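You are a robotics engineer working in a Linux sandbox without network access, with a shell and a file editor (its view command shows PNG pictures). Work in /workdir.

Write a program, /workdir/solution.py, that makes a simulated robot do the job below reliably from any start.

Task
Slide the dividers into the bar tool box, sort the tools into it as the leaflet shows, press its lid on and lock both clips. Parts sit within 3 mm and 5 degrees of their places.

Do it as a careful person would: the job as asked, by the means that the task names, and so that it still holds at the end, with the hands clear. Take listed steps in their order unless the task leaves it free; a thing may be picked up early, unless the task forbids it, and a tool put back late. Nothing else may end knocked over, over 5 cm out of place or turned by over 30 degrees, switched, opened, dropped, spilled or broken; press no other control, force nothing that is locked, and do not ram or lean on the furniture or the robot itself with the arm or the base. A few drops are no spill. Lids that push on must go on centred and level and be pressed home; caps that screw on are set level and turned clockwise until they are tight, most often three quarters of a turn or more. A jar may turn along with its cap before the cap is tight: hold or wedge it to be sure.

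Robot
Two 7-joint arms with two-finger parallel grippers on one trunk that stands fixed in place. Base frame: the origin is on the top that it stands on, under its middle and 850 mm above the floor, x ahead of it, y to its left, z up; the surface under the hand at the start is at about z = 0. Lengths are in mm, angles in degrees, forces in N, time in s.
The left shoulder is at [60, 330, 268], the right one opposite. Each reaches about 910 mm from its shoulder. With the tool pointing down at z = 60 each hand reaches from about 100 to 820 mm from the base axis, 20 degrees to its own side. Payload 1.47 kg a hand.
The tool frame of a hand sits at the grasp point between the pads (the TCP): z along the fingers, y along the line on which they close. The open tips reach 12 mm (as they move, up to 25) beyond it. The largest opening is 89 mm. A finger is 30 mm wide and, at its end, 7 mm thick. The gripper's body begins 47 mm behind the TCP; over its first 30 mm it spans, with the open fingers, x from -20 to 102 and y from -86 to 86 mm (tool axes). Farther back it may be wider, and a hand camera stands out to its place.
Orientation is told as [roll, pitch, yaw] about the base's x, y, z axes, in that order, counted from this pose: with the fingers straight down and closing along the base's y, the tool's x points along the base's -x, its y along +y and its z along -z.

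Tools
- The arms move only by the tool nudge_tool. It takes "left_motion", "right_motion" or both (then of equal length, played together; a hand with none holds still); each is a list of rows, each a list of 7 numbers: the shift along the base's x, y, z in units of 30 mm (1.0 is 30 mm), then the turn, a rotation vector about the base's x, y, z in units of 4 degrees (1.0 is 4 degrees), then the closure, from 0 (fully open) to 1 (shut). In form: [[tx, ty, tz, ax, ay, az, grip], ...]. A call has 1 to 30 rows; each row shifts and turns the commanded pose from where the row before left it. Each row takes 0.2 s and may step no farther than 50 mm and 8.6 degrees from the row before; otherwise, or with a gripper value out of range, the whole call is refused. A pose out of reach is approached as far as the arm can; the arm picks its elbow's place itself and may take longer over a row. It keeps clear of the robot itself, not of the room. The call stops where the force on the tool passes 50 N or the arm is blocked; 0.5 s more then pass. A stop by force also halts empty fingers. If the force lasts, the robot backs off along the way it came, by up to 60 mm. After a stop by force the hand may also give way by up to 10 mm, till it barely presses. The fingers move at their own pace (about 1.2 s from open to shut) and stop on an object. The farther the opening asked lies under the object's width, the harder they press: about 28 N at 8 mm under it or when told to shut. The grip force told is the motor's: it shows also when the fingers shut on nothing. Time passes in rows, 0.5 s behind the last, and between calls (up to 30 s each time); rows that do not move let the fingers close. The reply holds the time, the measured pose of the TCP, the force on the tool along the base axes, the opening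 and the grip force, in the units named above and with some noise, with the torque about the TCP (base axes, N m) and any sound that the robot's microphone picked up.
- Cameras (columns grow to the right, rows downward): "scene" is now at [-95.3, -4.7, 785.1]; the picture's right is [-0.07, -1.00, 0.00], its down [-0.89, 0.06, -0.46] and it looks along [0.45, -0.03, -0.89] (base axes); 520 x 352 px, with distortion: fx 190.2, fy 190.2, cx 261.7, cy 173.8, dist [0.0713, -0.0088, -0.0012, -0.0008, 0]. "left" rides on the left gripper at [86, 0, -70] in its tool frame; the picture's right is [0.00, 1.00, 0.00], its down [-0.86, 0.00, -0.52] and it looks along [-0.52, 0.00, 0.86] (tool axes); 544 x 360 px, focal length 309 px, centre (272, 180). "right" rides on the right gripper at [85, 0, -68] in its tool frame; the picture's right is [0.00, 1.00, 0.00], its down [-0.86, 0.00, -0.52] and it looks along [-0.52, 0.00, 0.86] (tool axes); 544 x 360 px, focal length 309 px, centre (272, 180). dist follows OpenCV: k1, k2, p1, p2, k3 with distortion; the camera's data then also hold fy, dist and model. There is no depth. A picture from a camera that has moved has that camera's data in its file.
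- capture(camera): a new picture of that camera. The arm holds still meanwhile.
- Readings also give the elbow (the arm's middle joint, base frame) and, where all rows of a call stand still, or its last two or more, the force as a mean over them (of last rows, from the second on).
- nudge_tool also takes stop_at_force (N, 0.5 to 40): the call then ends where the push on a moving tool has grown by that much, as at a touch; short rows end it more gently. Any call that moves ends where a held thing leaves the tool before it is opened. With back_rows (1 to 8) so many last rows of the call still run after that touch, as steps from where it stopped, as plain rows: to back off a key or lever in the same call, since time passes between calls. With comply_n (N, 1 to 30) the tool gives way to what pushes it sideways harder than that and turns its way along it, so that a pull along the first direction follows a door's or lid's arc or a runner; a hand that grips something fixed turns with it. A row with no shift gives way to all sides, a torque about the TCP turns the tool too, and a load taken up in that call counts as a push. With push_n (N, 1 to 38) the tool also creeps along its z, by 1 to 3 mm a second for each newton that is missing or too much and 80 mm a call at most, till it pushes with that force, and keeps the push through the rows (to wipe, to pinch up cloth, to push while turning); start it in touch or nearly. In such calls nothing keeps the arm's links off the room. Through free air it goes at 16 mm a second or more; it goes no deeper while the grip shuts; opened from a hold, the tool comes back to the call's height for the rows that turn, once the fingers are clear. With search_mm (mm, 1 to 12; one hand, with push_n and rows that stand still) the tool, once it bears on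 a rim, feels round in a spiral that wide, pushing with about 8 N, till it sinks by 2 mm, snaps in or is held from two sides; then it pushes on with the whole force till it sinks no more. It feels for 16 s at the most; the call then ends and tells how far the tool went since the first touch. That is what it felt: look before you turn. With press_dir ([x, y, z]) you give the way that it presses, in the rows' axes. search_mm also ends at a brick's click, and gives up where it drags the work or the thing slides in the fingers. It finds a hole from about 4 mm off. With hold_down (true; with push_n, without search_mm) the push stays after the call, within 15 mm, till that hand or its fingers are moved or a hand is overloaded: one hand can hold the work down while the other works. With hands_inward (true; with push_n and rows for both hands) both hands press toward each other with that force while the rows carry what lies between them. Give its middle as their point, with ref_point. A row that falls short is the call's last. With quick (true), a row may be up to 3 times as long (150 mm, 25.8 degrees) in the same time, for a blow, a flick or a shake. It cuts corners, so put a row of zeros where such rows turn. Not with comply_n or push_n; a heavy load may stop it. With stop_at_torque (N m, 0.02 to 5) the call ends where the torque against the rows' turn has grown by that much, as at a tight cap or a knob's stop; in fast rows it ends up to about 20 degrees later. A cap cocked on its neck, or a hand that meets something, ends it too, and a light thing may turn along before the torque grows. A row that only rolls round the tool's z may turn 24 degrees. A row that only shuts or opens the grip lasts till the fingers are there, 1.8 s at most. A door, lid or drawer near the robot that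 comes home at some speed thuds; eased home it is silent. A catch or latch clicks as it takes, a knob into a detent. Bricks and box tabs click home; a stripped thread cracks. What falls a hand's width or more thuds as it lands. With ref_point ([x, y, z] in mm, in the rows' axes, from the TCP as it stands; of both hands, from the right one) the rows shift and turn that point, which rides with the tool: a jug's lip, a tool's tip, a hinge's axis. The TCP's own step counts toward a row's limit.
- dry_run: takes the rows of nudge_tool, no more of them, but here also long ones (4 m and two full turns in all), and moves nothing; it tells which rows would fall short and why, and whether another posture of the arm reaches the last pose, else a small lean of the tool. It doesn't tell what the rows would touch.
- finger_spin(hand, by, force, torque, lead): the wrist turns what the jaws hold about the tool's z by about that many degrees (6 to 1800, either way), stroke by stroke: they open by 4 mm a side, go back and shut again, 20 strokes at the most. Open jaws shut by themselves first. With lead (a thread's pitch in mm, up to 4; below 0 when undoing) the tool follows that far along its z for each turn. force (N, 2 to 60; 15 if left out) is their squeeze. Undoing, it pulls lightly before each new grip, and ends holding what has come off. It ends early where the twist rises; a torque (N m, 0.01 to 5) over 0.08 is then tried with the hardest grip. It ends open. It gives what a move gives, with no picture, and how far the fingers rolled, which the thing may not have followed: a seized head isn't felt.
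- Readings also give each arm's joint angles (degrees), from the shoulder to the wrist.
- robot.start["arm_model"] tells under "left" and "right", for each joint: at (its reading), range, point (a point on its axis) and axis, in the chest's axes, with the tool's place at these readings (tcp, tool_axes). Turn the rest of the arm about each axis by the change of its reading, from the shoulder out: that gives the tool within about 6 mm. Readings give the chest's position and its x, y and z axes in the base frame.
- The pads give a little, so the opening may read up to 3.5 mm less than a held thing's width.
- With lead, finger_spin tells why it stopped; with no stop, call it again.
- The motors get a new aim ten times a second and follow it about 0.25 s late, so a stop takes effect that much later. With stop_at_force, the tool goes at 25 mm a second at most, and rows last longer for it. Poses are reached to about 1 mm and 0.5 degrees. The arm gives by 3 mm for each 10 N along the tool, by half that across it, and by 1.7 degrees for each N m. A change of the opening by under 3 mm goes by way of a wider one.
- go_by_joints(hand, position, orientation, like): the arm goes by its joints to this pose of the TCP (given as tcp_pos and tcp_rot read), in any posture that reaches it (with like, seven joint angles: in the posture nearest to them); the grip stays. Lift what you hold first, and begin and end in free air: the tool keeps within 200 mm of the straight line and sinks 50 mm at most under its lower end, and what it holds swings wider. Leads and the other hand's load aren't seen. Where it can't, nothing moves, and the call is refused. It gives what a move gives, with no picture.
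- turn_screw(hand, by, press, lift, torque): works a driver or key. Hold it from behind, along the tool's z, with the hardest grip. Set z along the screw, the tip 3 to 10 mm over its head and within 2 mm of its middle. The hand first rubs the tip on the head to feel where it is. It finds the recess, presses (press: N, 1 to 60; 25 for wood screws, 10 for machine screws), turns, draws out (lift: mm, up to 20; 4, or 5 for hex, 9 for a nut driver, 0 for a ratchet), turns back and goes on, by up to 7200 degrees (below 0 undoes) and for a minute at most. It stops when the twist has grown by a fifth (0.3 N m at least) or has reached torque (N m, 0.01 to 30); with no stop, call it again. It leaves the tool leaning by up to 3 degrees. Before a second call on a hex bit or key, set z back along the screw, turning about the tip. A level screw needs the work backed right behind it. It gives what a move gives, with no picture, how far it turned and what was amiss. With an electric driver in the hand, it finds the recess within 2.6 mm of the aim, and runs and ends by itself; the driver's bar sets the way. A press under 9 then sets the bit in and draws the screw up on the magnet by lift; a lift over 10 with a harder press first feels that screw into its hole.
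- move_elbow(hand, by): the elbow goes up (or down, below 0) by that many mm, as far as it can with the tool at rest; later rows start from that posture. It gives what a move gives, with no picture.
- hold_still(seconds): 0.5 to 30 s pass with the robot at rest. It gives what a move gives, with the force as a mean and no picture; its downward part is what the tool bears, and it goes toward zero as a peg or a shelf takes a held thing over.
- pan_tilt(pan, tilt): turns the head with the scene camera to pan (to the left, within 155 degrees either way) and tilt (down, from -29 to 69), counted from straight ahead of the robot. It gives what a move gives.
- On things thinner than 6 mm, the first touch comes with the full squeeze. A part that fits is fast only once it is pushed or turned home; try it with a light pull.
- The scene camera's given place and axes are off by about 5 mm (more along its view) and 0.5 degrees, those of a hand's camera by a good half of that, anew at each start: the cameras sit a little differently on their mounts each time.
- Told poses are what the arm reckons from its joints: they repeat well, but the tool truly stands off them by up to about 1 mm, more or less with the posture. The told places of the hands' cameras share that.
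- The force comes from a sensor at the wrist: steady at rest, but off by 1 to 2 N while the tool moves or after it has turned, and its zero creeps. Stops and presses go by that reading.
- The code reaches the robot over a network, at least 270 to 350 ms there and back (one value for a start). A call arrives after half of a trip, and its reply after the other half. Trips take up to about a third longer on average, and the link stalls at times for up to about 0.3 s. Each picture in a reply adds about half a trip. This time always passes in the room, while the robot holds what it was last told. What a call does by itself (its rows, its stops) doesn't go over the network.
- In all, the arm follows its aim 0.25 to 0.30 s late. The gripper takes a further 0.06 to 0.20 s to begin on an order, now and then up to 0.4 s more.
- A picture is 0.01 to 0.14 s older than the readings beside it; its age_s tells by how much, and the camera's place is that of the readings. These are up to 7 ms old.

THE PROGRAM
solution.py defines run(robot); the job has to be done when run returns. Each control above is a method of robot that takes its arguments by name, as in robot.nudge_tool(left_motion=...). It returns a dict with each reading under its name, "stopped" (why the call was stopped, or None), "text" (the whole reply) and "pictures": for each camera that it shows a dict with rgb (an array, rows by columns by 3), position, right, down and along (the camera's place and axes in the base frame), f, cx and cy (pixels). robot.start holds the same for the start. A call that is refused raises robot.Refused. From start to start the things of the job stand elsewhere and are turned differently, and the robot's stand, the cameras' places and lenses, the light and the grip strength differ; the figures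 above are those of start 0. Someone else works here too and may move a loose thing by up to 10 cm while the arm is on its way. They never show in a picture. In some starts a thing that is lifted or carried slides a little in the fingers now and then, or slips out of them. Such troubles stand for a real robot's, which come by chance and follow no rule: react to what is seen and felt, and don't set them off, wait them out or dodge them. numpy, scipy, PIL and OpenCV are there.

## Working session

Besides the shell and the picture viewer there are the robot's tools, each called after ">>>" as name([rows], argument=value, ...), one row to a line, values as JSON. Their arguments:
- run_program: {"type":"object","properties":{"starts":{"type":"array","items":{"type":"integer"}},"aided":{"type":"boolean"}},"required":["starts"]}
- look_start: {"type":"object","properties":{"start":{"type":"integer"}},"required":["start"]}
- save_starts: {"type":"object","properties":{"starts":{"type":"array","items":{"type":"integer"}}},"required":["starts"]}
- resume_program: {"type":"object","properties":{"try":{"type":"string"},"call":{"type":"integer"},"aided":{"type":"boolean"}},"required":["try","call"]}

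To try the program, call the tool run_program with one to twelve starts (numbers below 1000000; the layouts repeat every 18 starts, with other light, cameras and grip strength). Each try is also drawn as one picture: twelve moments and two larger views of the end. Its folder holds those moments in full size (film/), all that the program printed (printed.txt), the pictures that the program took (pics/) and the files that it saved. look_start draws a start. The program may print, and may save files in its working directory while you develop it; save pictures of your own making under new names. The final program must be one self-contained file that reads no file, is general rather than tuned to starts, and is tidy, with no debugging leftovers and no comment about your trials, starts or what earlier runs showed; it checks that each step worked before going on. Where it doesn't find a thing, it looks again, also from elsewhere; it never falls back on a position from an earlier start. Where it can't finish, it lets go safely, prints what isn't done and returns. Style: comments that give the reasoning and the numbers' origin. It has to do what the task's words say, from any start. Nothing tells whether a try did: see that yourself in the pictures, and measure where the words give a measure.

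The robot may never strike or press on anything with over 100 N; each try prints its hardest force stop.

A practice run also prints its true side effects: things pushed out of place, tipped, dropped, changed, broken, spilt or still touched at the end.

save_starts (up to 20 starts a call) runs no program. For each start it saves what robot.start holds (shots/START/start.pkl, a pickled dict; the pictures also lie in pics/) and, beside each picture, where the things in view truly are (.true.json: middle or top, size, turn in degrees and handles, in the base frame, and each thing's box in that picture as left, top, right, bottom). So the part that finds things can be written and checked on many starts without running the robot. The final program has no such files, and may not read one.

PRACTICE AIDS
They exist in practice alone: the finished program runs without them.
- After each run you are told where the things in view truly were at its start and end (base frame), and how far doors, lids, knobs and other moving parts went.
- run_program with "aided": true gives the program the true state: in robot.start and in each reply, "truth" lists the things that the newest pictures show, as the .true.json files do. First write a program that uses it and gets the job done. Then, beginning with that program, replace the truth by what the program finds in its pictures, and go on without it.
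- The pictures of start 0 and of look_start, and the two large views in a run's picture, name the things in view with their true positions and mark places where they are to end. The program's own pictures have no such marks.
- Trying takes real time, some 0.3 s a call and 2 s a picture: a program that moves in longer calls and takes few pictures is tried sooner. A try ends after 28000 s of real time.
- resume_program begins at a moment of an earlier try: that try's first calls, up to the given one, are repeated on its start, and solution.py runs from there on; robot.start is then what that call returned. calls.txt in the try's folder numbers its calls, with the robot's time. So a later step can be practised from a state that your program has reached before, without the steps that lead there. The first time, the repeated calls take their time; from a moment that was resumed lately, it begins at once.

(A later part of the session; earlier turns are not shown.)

```bash
cd /workdir/dev; ls -la; wc -l p*.py dbg.py; cat mk.sh
```

```text
total 672
drwxr-xr-x 3 agent agent   4096 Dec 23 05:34 .
drwxr-xr-x 7 agent agent   4096 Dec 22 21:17 ..
-rw-r--r-- 1 agent agent  17117 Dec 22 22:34 a1.py
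-rw-r--r-- 1 agent agent   1700 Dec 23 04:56 a2.py
-rw-r--r-- 1 agent agent   1394 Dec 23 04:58 a3.py
-rw-r--r-- 1 agent agent    898 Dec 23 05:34 a4.py
-rw-r--r-- 1 agent agent    760 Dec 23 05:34 a5.py
drwxr-xr-x 2 agent agent   4096 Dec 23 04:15 bak
-rw-r--r-- 1 agent agent   1970 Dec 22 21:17 base0.py
-rw-r--r-- 1 agent agent   1794 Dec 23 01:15 c1.py
-rw-r--r-- 1 agent agent   3292 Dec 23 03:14 c2.py
-rw-r--r-- 1 agent agent   2037 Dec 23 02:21 c3.py
-rw-r--r-- 1 agent agent  10732 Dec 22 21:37 cal1.pkl
-rw-r--r-- 1 agent agent   4094 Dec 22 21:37 cal1.py
-rw-r--r-- 1 agent agent   6109 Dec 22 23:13 cal18.pkl
-rw-r--r-- 1 agent agent 225075 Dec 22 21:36 cal2.pkl
-rw-r--r-- 1 agent agent   3632 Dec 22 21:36 cal2.py
-rw-r--r-- 1 agent agent   3069 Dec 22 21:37 cal3.py
-rw-r--r-- 1 agent agent   8649 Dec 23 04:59 dbg.py
-rw-r--r-- 1 agent agent   3296 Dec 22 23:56 dbg_old.py
-rw-r--r-- 1 agent agent    493 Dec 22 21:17 e1.py
-rw-r--r-- 1 agent agent   1435 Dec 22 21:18 e2.py
-rw-r--r-- 1 agent agent   1084 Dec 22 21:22 e3.py
-rw-r--r-- 1 agent agent   2206 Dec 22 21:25 e4.py
-rw-r--r-- 1 agent agent    402 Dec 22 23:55 ed.py
-rw-r--r-- 1 agent agent   4915 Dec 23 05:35 fake.py
-rw-r--r-- 1 agent agent   2100 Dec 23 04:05 h1.py
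-rw-r--r-- 1 agent agent    368 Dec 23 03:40 h2.py
-rw-r--r-- 1 agent agent     62 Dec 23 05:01 h3.py
-rw-r--r-- 1 agent agent    852 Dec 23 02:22 jlib.py
-rw-r--r-- 1 agent agent   2581 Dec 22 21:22 kin0.py
-rwxr-xr-x 1 agent agent    375 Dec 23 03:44 lg
-rw-r--r-- 1 agent agent   1242 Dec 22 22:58 lib.py
-rwxr-xr-x 1 agent agent    184 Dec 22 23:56 mk.sh
-rw-r--r-- 1 agent agent   1656 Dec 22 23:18 models.py
-rwxr-xr-x 1 agent agent    608 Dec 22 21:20 mont.py
-rw-r--r-- 1 agent agent   2980 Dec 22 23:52 p0_head.py
-rw-r--r-- 1 agent agent  23216 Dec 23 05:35 p1_arm.py
-rw-r--r-- 1 agent agent  12518 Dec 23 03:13 p2_eye.py
-rw-r--r-- 1 agent agent  20458 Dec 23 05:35 p3_things.py
-rw-r--r-- 1 agent agent  33459 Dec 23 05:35 p4_job.py
-rwxr-xr-x 1 agent agent   1680 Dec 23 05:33 sum.py
-rw-r--r-- 1 agent agent    488 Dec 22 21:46 t1.py
-rw-r--r-- 1 agent agent    837 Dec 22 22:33 t2.py
-rw-r--r-- 1 agent agent   1312 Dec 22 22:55 t3.py
-rw-r--r-- 1 agent agent   2164 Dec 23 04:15 t4.py
-rw-r--r-- 1 agent agent   2179 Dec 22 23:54 t5.py
-rw-r--r-- 1 agent agent    602 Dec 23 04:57 t6.py
-rw-r--r-- 1 agent agent  46137 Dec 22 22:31 truth18.pkl
-rw-r--r-- 1 agent agent   1397 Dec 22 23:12 v1.py
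-rw-r--r-- 1 agent agent    817 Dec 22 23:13 v2.py
-rw-r--r-- 1 agent agent   1786 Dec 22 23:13 v3.py
-rw-r--r-- 1 agent agent   1970 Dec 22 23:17 v4.py
-rw-r--r-- 1 agent agent   1243 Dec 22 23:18 v5.py
-rw-r--r-- 1 agent agent   1112 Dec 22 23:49 v6.py
-rw-r--r-- 1 agent agent    869 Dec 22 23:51 v7.py
-rw-r--r-- 1 agent agent   1298 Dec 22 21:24 viz.py
-rw-r--r-- 1 agent agent   1468 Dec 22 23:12 vlib.py
-rw-r--r-- 1 agent agent   2030 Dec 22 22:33 x0.py
-rw-r--r-- 1 agent agent   1076 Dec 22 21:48 x1.py
-rw-r--r-- 1 agent agent   1295 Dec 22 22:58 x10.py
-rw-r--r-- 1 agent agent   1865 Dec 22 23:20 x11.py
-rw-r--r-- 1 agent agent   1405 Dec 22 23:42 x12.py
-rw-r--r-- 1 agent agent   2935 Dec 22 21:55 x2.py
-rw-r--r-- 1 agent agent   2049 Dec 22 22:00 x3.py
-rw-r--r-- 1 agent agent   1661 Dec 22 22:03 x4.py
-rw-r--r-- 1 agent agent   1235 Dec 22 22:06 x5.py
-rw-r--r-- 1 agent agent   1423 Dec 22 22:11 x6.py
-rw-r--r-- 1 agent agent   1420 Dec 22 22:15 x7.py
-rw-r--r-- 1 agent agent    718 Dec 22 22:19 x8.py
-rw-r--r-- 1 agent agent    840 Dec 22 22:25 x9.py
   107 p0_head.py
   445 p1_arm.py
   229 p2_eye.py
   469 p3_things.py
   702 p4_job.py
   112 dbg.py
  2064 total
#!/bin/bash
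# mk.sh [extra files...]
cd /workdir/dev; cat p0_head.py p2_eye.py p1_arm.py p3_things.py p4_job.py "$@" > ../solution.py; python3 -c "exec(open('../solution.py').read())"
```

```bash
cd /workdir/dev; cat p0_head.py p1_arm.py
```

```text
"""Pack the bar tool box as its leaflet shows, press the lid on and lock both clips.

Lengths are in mm, angles in degrees, forces in N.  A pose is a 4 x 4 matrix.  The box's own
frame has its origin on the table under the box's middle, x along the long side and y toward
the back, that is away from the label, as in the leaflet's view from above.
"""
import collections
import itertools

import cv2
import numpy as np
from scipy.spatial.transform import Rotation


class Trouble(Exception):
    """A step has not worked; the text says what was seen or felt."""


class Lost(Trouble):
    """The thing that was carried is no longer between the fingers."""


class NoWay(Trouble):
    """The arm cannot get to a pose with room to spare."""


# ---------------------------------------------------------------------------------------------
# Poses
# ---------------------------------------------------------------------------------------------

UP = np.array([0.0, 0.0, 1.0])
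FINGERS_DOWN = np.diag([-1.0, 1.0, -1.0])       # the tool's axes at roll = pitch = yaw = 0


def rot(axis, angle):
    """Turn about x, y or z (axis 0, 1, 2); an array of angles gives an array of matrices."""
    angle = np.radians(np.asarray(angle, float))
    i, j = (axis + 1) % 3, (axis + 2) % 3
    out = np.zeros(angle.shape + (3, 3))
    out[..., axis, axis] = 1
    out[..., i, i] = out[..., j, j] = np.cos(angle)
    out[..., j, i] = np.sin(angle)
    out[..., i, j] = -np.sin(angle)
    return out


def pose(at=(0, 0, 0), axes=None, roll=0.0, pitch=0.0, yaw=0.0):
    out = np.eye(4)
    out[:3, :3] = rot(2, yaw) @ rot(1, pitch) @ rot(0, roll) if axes is None else axes
    out[:3, 3] = at
    return out


def tool_pose(at, yaw=0.0, pitch=0.0, roll=0.0):
    return pose(at, rot(2, yaw) @ rot(1, pitch) @ rot(0, roll) @ FINGERS_DOWN)


def inverse(frame):
    return pose(-frame[:3, 3] @ frame[:3, :3], frame[:3, :3].T)


def apply(frame, points):
    return np.asarray(points, float) @ frame[:3, :3].T + frame[:3, 3]


def shifted(frame, by):
    return pose(frame[:3, 3] + by, frame[:3, :3])


def raised(frame, by):
    return shifted(frame, UP * by)


def at_height(frame, z):
    return raised(frame, z - frame[2, 3])


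def turn_of(vector):
    return Rotation.from_rotvec(vector, degrees=True).as_matrix()


def difference(start, end):
    """The shift and the rotation vector, in base axes, that lead from one pose to another."""
    turn = Rotation.from_matrix(end[:3, :3] @ start[:3, :3].T)
    return end[:3, 3] - start[:3, 3], turn.as_rotvec(degrees=True)


def heading(vector):
    return float(np.degrees(np.arctan2(vector[1], vector[0])))


def angle_between(a, b):
    return float(np.degrees(np.arccos(np.clip(np.dot(a, b), -1, 1))))


def wrap(angle, period=360.0):
    return (angle + period / 2) % period - period / 2


def length(vectors):
    return np.linalg.norm(vectors, axis=-1)


def unit(vectors):
    return vectors / np.maximum(length(vectors), 1e-9)[..., None]


# ---------------------------------------------------------------------------------------------
# The room, as far as the arms have to keep clear of it
# ---------------------------------------------------------------------------------------------

def block(x, y, top, half_x=0.0, half_y=0.0, radius=0.0, yaw=0.0, foot=-100.0):
    """An upright block with rounded corners; with a radius alone it is a cylinder."""
    return [x, y, np.cos(np.radians(yaw)), np.sin(np.radians(yaw)), half_x, half_y, radius,
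            foot, top]


def blocks_in(frame, parts):
    """Blocks (x, y, top, half_x, half_y) that are given in the frame of an upright thing."""
    return [block(*apply(frame, part[:3]), *part[3:], yaw=heading(frame[:, 0])) for part in parts]


class Room:
    """Named groups of blocks above the table."""

    def __init__(self):
        # The robot's own camera mast: a round foot, a plate and a pole that leans backward.
        pole = [block(-0.13 * (z - 100), 0, z + 45, radius=26, foot=z - 45)
                for z in range(140, 800, 90)]
        self.groups = {'mast': [block(0, 0, 90, radius=48), block(-19, 0, 108, 91, 25, foot=85),
                                block(-95, 0, 860, radius=70, foot=720)] + pole}
        self.ground = [block(0, 0, 0, radius=3000)]     # the table and what is nearly as low

    def gaps(self, balls, ignore=(), extra=()):
        """Distance from each ball (x, y, z, radius) to the nearest block."""
        rows = [b for name, group in self.groups.items() if name not in ignore for b in group]
        return self.gaps_to(balls, rows + list(extra))

    @staticmethod
    def gaps_to(balls, blocks):
        x, y, cos, sin, half_x, half_y, radius, foot, top = np.array(blocks).T
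        dx, dy, z = balls[..., :1] - x, balls[..., 1:2] - y, balls[..., 2:3]
        along, across = abs(dx * cos + dy * sin) - half_x, abs(dy * cos - dx * sin) - half_y
        side = (np.hypot(np.maximum(along, 0), np.maximum(across, 0))
                + np.minimum(np.maximum(along, across), 0) - radius)
        over = np.maximum(z - top, foot - z)
        gap = (np.hypot(np.maximum(side, 0), np.maximum(over, 0))
               + np.minimum(np.maximum(side, over), 0))
        return gap.min(-1) - balls[..., 3]


# ---------------------------------------------------------------------------------------------
# The arms
# ---------------------------------------------------------------------------------------------

WIDEST = 89.0
# The links with all joints at zero, worked out from robot.start["arm_model"].
UPPER_ARM = np.array([52.5, 0.0, 293.05])
FOREARM = np.array([-77.5, 0.0, 342.55])
WRIST_TO_TCP = np.array([-76.0, 0.0, 246.9])
TOOL_ON_FLANGE = np.diag([-1.0, -1.0, 1.0])
ELBOW = 2                                       # its row in Arm.links()
TALLEST_LOOSE_THING = 115.0                     # the standing whisk, wherever it may be moved
PARKED = np.array([-50.0, -38, 0, 120, 0, 98, 0])       # folded to its own side, hand 410 high


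def tip_reach(width):
    """How far the tips stand beyond the TCP: the fingers swing on links 54.7 long."""
    return np.sqrt(54.7 ** 2 - (width / 2 - 9) ** 2) - 29.3


def hand_balls(width):
    """The hand as balls in the tool's frame, measured in pictures from the other hand."""
    tip, half = tip_reach(width), width / 2
    side = [(x, half + 3.5, tip - up, 3.5) for x in (-12, 0, 12) for up in (3.5, 14, 25, 36)]
    side += [(x, half + 8, tip - up, 5.5) for x in (-4, 4) for up in (15, 24, 33)]
    side += [(x, half + out, tip - up, 7) for x in (-8, 8)
             for out, up in ((10, 45), (18, 54), (27, 62))]
    side += [(0, 46 + 0.72 * half, -43 - 0.45 * half, 9), (0, 38 + 0.86 * half, tip - 66, 8)]
    side += [(0, y, z, r) for z, r in ((-67, 21), (-90, 27), (-118, 34)) for y in (10, 53 - r)]
    middle = [(-39, 0, -88, 19), (-39, 0, -108, 19),            # the box on the hand's back
              (88, 0, -72, 21), (62, 0, -92, 10),               # the camera and its stalk
              (0, 0, -160, 42), (0, 0, -200, 44)]
    return np.array(side + [(x, -y, z, r) for x, y, z, r in side] + middle, float)


def place_balls(frames, balls):
    """Balls given in a frame, in base axes; frames may be an array of poses."""
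    middle = balls[:, :3] @ np.swapaxes(frames[..., :3, :3], -1, -2) + frames[..., None, :3, 3]
    return np.concatenate([middle, np.broadcast_to(balls[:, 3:], middle.shape[:-1] + (1,))], -1)


def ball_gap(some, others):
    apart = length(some[..., :, None, :3] - others[..., None, :, :3])
    return (apart - some[..., :, None, 3] - others[..., None, :, 3]).min((-1, -2))


class Arm:
    """One arm: its readings, its postures and its moves."""

    def __init__(self, robot, name, room):
        self.robot, self.name, self.room = robot, name, room
        model = robot.start['arm_model'][name]
        self.side = 1 if name == 'left' else -1
        self.shoulder = np.add(model['point'][0], robot.start['chest position'])
        self.limits = np.array(model['range']).T
        # The left arm counts its four rolling joints the other way round.
        self.signs = np.array([-self.side, 1] * 3 + [-self.side])
        self.other = None
        self.closure = 0.0
        self.heard = ''             # sounds since this was last cleared
        self.load = None            # what the hand carries, as balls in the tool's frame
        self.read(robot.start)
        self.aim = self.pose        # the commanded pose, from which the next rows count
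        self.idle = self.force      # the force sensor's zero, which creeps by up to 12 N
        self.camera = inverse(self.pose) @ View(robot.start['pictures'][name]).told
        self.trail = []             # the last postures: they lead back out of a tight spot
        self.mount = np.eye(4)      # from the camera's told pose to its true one

    def read(self, reply):
        roll, pitch, yaw = reply[self.name + '_tcp_rot']
        self.pose = tool_pose(reply[self.name + '_tcp_pos'], yaw, pitch, roll)
        self.joints = np.array(reply[self.name + '_joint angles'], float)
        self.width = reply[self.name + '_width']
        self.squeeze = reply[self.name + '_finger_force']
        self.force = np.array(reply[self.name + '_ft_force'])

    def take(self, reply):
        width = self.width
        self.read(reply)
        self.other.read(reply)
        self.heard += ' '.join(line for line in reply['text'].split('\n') if 'heard' in line)
        fell_short = 'out of reach' in reply['text']
        if reply['stopped'] or fell_short:
            self.aim = self.pose
        # Fingers that have lost their thing run on freely to the opening that was asked for.
        empty = self.squeeze < 2 or self.width < (1 - self.closure) * WIDEST + 1.2
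        if self.load is not None and (empty or 'left the tool' in reply['text']):
            self.let_go(width + 6)
            raise Lost(f'it slipped out of the {self.name} hand')
        if fell_short:
            raise NoWay(f'the {self.name} arm fell short')
        return reply

    # Kinematics

    def links(self, joints):
        """The arm as balls from the upper arm to the wrist, and the tool's pose."""
        q = np.asarray(joints) * self.signs
        upper = rot(2, q[..., 0]) @ rot(1, q[..., 1]) @ rot(2, q[..., 2])
        fore = upper @ rot(1, q[..., 3])
        last = fore @ rot(2, q[..., 4]) @ rot(1, q[..., 5])
        elbow = self.shoulder + upper @ UPPER_ARM
        wrist = elbow + fore @ FOREARM
        middles = [self.shoulder + upper @ (UP * z) for z in (100, 200)] + [elbow]
        middles += [elbow + fore @ np.array([-77.5, 0, z]) for z in (60, 130, 200, 270)]
        middles += [wrist, wrist + last @ np.array([-70.0, 0, 10])]
        radii = np.array([70, 65, 85, 65, 55, 55, 60, 65, 52.0])[:, None]
        middles = np.stack(middles, -2)
        balls = np.concatenate([middles, np.broadcast_to(radii, middles.shape[:-1] + (1,))], -1)
        tool = np.tile(np.eye(4), q.shape[:-1] + (1, 1))
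        tool[..., :3, :3] = last @ rot(2, q[..., 6]) @ TOOL_ON_FLANGE
        tool[..., :3, 3] = wrist + last @ WRIST_TO_TCP
        return balls, tool

    def postures(self, goal):
        """All postures that reach a pose, solved in closed form for each angle of joint 7."""
        q7 = np.arange(-172.0, 173, 2)
        last = goal[:3, :3] @ TOOL_ON_FLANGE @ rot(2, -q7)
        span = goal[:3, 3] - last @ WRIST_TO_TCP - self.shoulder
        a, b = length(UPPER_ARM), length(FOREARM)
        found = []
        with np.errstate(invalid='ignore', divide='ignore'):
            q4 = np.degrees(np.arccos(((span ** 2).sum(1) - a * a - b * b) / (2 * a * b))
                            + np.arctan2(*UPPER_ARM[::2]) - np.arctan2(*FOREARM[::2]))
            in_fore = rot(1, -q4) @ UPPER_ARM + FOREARM
            in_last = np.einsum('nji,nj->ni', last, span)
            first = np.degrees(np.arcsin(-in_last[:, 1] / in_fore[:, 0]))
            for q5, sign in itertools.product((first, wrap(180 - first)), (1, -1)):
                q6 = np.degrees(np.arctan2(in_fore[:, 0] * np.cos(np.radians(q5)), in_fore[:, 2])
                                - np.arctan2(in_last[:, 0], in_last[:, 2]))
                upper = last @ rot(1, -q6) @ rot(2, -q5) @ rot(1, -q4)
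                q1 = np.degrees(np.arctan2(sign * upper[:, 1, 2], sign * upper[:, 0, 2]))
                q2 = sign * np.degrees(np.arccos(np.clip(upper[:, 2, 2], -1, 1)))
                q3 = np.degrees(np.arctan2(sign * upper[:, 2, 1], -sign * upper[:, 2, 0]))
                # With the upper arm upright, joints 1 and 3 do the same: then joint 1 does it all.
                both = np.degrees(np.arctan2(upper[:, 1, 0], upper[:, 0, 0]))
                q1, q2, q3 = np.where(abs(q2) < 2.2, np.outer((1, 0, 0), both), (q1, q2, q3))
                found.append(np.stack([q1, q2, q3, q4, q5, wrap(q6), q7], 1))
        found = np.vstack(found) * self.signs
        # Upper arm and forearm are never rolled over: getting there would swing the hand widely.
        plain = (abs(found[:, [0, 2, 4]]) < (125, 100, 125)).all(1)
        return found[plain & (self.margin(found) > 2)]

    def margin(self, joints):
        return np.minimum(joints - self.limits[0], self.limits[1] - joints).min(-1)

    def body(self, joints=None):
        balls, tool = self.links(self.joints if joints is None else joints)
        return np.vstack([balls, place_balls(tool, hand_balls(self.width))])

    def column(self):
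        return [block(*self.shoulder[:2], top, radius=radius, foot=foot)
                for foot, top, radius in ((0, 12, 64), (0, 170, 50), (170, 330, 75))]

    def columns(self):
        return self.column() + self.other.column()

    def link_gap(self, balls):
        """Least distance of the links to the room, the table and the two arms' columns."""
        outer = balls[..., ELBOW + 3:, :]
        return np.minimum.reduce([self.room.gaps(balls[..., :ELBOW + 3, :]).min(-1),
                                  self.room.gaps(outer, extra=self.columns()).min(-1),
                                  (balls[..., 2] - balls[..., 3]).min(-1)])

    def hand_gap(self, frames, width, ignore=(), load=None):
        """Least distance of the hand, and of its load, to the room."""
        balls = hand_balls(width) if load is None else np.vstack([hand_balls(width), load])
        balls = place_balls(frames, balls)
        # Heights are known much better than places, so a little room above the ground will do.
        return np.minimum(self.room.gaps(balls, ignore, self.columns()),
                          12 * Room.gaps_to(balls, self.room.ground)).min(-1)

    def plan(self, path, other_joints=PARKED):
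        """(cost, posture at path[0]) from which the arm best follows a path of nearby poses."""
        other = self.other.body(other_joints)
        first = self.postures(path[0])
        hands = place_balls(np.array(path), hand_balls(WIDEST))
        # The robot lets a hand come no nearer than about 60 to the other arm's column.
        to_column = Room.gaps_to(hands, self.other.column()).min()
        if not len(first) or to_column < 58:
            return np.inf, None
        first = joints = first[np.argsort(self.strain(first))[:90:3]]
        worst = np.zeros(len(first))
        for index, goal in enumerate(path):
            if index:
                options = self.postures(goal)
                if not len(options):
                    return np.inf, None
                steps = length(joints[:, None] - options)
                joints = options[steps.argmin(1)]
                worst = np.where(steps.min(1) > 90, np.inf, worst)
            balls = self.links(joints)[0]
            apart = np.minimum(ball_gap(balls, other), ball_gap(hands[index], other))
            gap = np.minimum(self.link_gap(balls), apart - 10)
            # Nor does it let the wrist come nearer than about 45 to its own.
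            folded = Room.gaps_to(balls[:, -2:], self.column()).min(-1)
            cost = self.strain(joints) + np.maximum(50 - gap, 0) / 12 + np.maximum(60 - folded, 0) / 2
            worst = np.maximum(worst, np.where(gap < 8, np.inf, cost))
        return worst.min() + max(85 - to_column, 0) / 5, first[worst.argmin()]

    def strain(self, joints):
        """Small with the elbow on top, the joints far from their stops and the arm bent."""
        return ((joints[..., 2] / 60) ** 2 + (joints[..., 4] / 80) ** 2
                + (joints[..., 6] / 250) ** 2 + (np.maximum(25 - self.margin(joints), 0) / 10) ** 2
                + (np.maximum(60 - joints[..., 3], 0) / 15) ** 2
                + (np.maximum(joints[..., 0] - 55, 0) / 25) ** 2
                + (np.minimum(joints[..., 5] - 15, 0) / 40) ** 2)

    def spare(self, joints, ease):
        """The room that postures have beyond what is wanted, a column for each kind of obstacle.

        The robot itself refuses moves that come too near its own parts, so these margins may
        be eased without danger.
        """
        balls, tools = self.links(joints)
        hand = place_balls(tools, hand_balls(self.width)[::3])
        lowest = hand if self.load is None else place_balls(tools, self.load)
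        return np.stack([
            self.link_gap(balls) - 25,
            self.hand_gap(tools, self.width, load=self.load) - 25,
            (lowest[..., 2] - lowest[..., 3]).min(-1) - TALLEST_LOOSE_THING,
            Room.gaps_to(hand, self.room.groups['mast']).min(-1) - 45 + ease,
            Room.gaps_to(hand, self.other.column()).min(-1) - 70 + ease,
            ball_gap(np.concatenate([balls, hand], -2), self.other.body()) - 60 + ease,
            ball_gap(hand, balls[..., :ELBOW + 1, :]) - 65 + ease], -1)

    def outward(self, point):
        """The yaw that puts the camera on the side away from the shoulder: joint 7 is then 0."""
        return heading(np.asarray(point)[:2] - self.shoulder[:2]) + 180

    def downward(self):
        """The way to press so as to bear straight down.  A loaded arm also yields away from its
        shoulder, by 4 mm at 16 N, and would drag the box along."""
        return unit(-UP - 0.38 * unit((self.pose[:3, 3] - self.shoulder) * (1, 1, 0)))

    def stops(self, joints):
        """Postures by way of which the arm might get to this one."""
        stops = []
        for shift, share in itertools.product(
                ((0, 0, 80), (0, 0, 160), (0, 0, 250), (110, 0, 30), (220, 0, 80),
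                 (60, 110, 30), (60, -110, 30)), (0.5, 0.0, 1.0)):
            like = self.joints + share * (joints - self.joints)
            options = self.postures(shifted(self.links(like)[1], shift))
            if len(options):
                stops.append(options[length(options - like).argmin()])
        for swing, q7 in itertools.product((35, 0, 60, -40), (self.joints[6], joints[6])):
            stops.append(np.array([swing, -35, 0, 122, 0, 93, q7]))     # folded, hand 360 high
        return np.array(stops + self.trail)

    def way(self, joints, refused, ease):
        """The shortest chain of clear, even runs of the joints that ends in this posture."""
        def clear(start, end):
            share = np.linspace(0, 1, int(abs(end - start).max() / 4) + 3)[:, None]
            spare = self.spare(start + share * (end - start), ease)
            # Ends that are themselves near something must not rule the run out.
            wanted = np.minimum(spare[0] + 40 * share, spare[-1] + 40 * share[::-1]) - 4
            return ((spare >= np.minimum(wanted, 0)).all()
                    and all(abs(leg - [start, end]).max() > 5 for leg in refused))

        if clear(self.joints, joints):
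            return [joints]
        stops, chains = self.stops(joints), [[self.joints]]
        least = self.spare(np.array([self.joints, joints]), ease).min(0, initial=0)
        stops = stops[(self.spare(stops, ease) >= least).all(1)]
        for chain in chains:        # breadth first: the list grows while it is read
            reached = np.array([clear(chain[-1], stop) for stop in stops], bool)
            for stop in stops[reached]:
                if clear(stop, joints):
                    return chain[1:] + [stop, joints]
                chains.append(chain + [stop])
            stops = stops[~reached]
        return None

    # Moves

    def travel(self, goal, joints=None):
        """Go through free air by the joints."""
        if joints is None:
            cost, joints = self.plan([goal])
            if not np.isfinite(cost):
                raise NoWay(f'the {self.name} arm does not reach {goal[:3, 3].round()}')
        refused = []
        for _ in range(12):
            chain = self.way(joints, refused, 0) or self.way(joints, refused, 30)
            if chain is None:
                break
            try:
                for stop in chain:
                    began = self.joints
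                    self.swing(stop, goal if stop is joints else self.links(stop)[1])
                return
            except self.robot.Refused:
                refused += [np.array([start, stop]) for start in (began, self.joints)]
        raise NoWay(f'the {self.name} arm finds no clear way to {goal[:3, 3].round()}')

    def swing(self, joints, goal):
        """One even run of the joints, halved while it bulges more than go_by_joints allows."""
        track = self.links(np.linspace(self.joints, joints, 11))[1]
        points = track[:, :3, 3]
        bulge = length(points - np.linspace(points[0], points[-1], 11)).max()
        if bulge > 150 or points[:, 2].min() < min(points[0, 2], points[-1, 2]) - 35:
            self.swing((self.joints + joints) / 2, track[5])
        angles = Rotation.from_matrix(goal[:3, :3] @ FINGERS_DOWN).as_euler('xyz', degrees=True)
        reply = self.robot.go_by_joints(hand=self.name, position=goal[:3, 3].tolist(),
                                        orientation=angles.tolist(), like=joints.tolist())
        self.aim, self.trail = goal, [self.joints] + self.trail[:4]
        if self.take(reply)['stopped']:
            raise Trouble(reply['stopped'])
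        self.idle = self.force

    def rows(self, path, step):
        """Rows along a path of poses, each at most `step` mm and 8 degrees long."""
        rows = []
        for start, end in zip(path, path[1:]):
            shift, turn = difference(start, end)
            count = int(max(length(shift) / step, length(turn) / min(8, step))) + 1
            rows += [(shift / count / 30).tolist() + (turn / count / 4).tolist()
                     + [self.closure]] * count
        return rows

    def send(self, rows, **options):
        return self.take(self.robot.nudge_tool(**{self.name + '_motion': rows}, **options))

    def move(self, *path, step=30.0, **options):
        """Go along straight lines.  Returns False if a stop ended the move."""
        rows = self.rows((self.aim,) + path, step)
        self.aim = path[-1]
        for first in range(0, len(rows), 30):
            if self.send(rows[first:first + 30], **options)['stopped']:
                return False
        return True

    def steer(self, goal, step=30.0, **options):
        """Like move, but makes up for the present offset between the aim and the true pose."""
        shift, turn = difference(self.pose, goal)
        aim = pose(self.aim[:3, 3] + shift, turn_of(turn) @ self.aim[:3, :3])
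        return self.move(aim, step=step, **options)

    def feel(self, goal, force, step=5.0):
        """Go toward a pose until something resists; returns the distance that is left."""
        left = np.inf
        for _ in range(4):
            if self.steer(goal, step, stop_at_force=force):
                return 0.0
            # A thing that slides in the fingers jolts the wrist too, but not twice at one spot.
            before, left = left, length(difference(self.pose, goal)[0])
            if left < 5 or before - left < 1.5:
                break
        return left

    def press(self, force, direction, *path, wait=2.0, **options):
        """Bear on something with a force along a path or, with none, for some seconds."""
        rows = self.rows(path, 2.8) or [[0.0] * 6 + [self.closure]] * round(5 * wait)
        force = float(np.clip(force - self.idle @ direction, 1, 38))
        self.send(rows, push_n=force, press_dir=direction.tolist(), **options)
        self.aim = self.pose

    def grip(self, width):
        self.closure = float(np.clip(1 - width / WIDEST, 0, 1))
        self.send([[0.0] * 6 + [self.closure]])

    def let_go(self, width):
        self.load = None
        self.grip(width)

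    def park(self):
        if abs(self.joints - PARKED).max() > 10:
            self.travel(self.links(PARKED)[1], PARKED)

    # Looking

    def view(self):
        picture = self.robot.capture(camera=self.name)['pictures'][self.name]
        hidden = hand_balls(self.width)[:-6]
        if self.load is not None:
            hidden = np.vstack([hidden, self.load])
        return View(picture, self.mount, place_balls(self.pose, hidden))

    def look(self, target, distance, spins=range(0, 360, 30), tilts=(0, 15, 30, 45)):
        """A picture of a point, from as straight above it as the room allows."""
        if self.load is None and self.width < WIDEST - 4:
            self.grip(WIDEST)
        self.other.park()
        for tilt in tilts:
            goals = np.array([pose(target, rot(2, toward) @ rot(1, tilt) @ rot(2, spin - toward))
                              @ pose(UP * distance, roll=180) @ inverse(self.camera)
                              for toward in (range(0, 360, 60) if tilt else [0]) for spin in spins])
            options = []
            for goal in goals[self.hand_gap(goals, self.width, load=self.load) > 25]:
                cost, joints = self.plan([goal])
                if cost < 9:
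                    options.append((cost + abs(joints - self.joints).max() / 100, goal, joints))
            for _, goal, joints in sorted(options, key=lambda option: option[0])[:3]:
                try:
                    self.travel(goal, joints)
                    return self.view()
                except NoWay:
                    continue
        raise NoWay(f'the {self.name} camera cannot be brought over {np.round(target)}')
```

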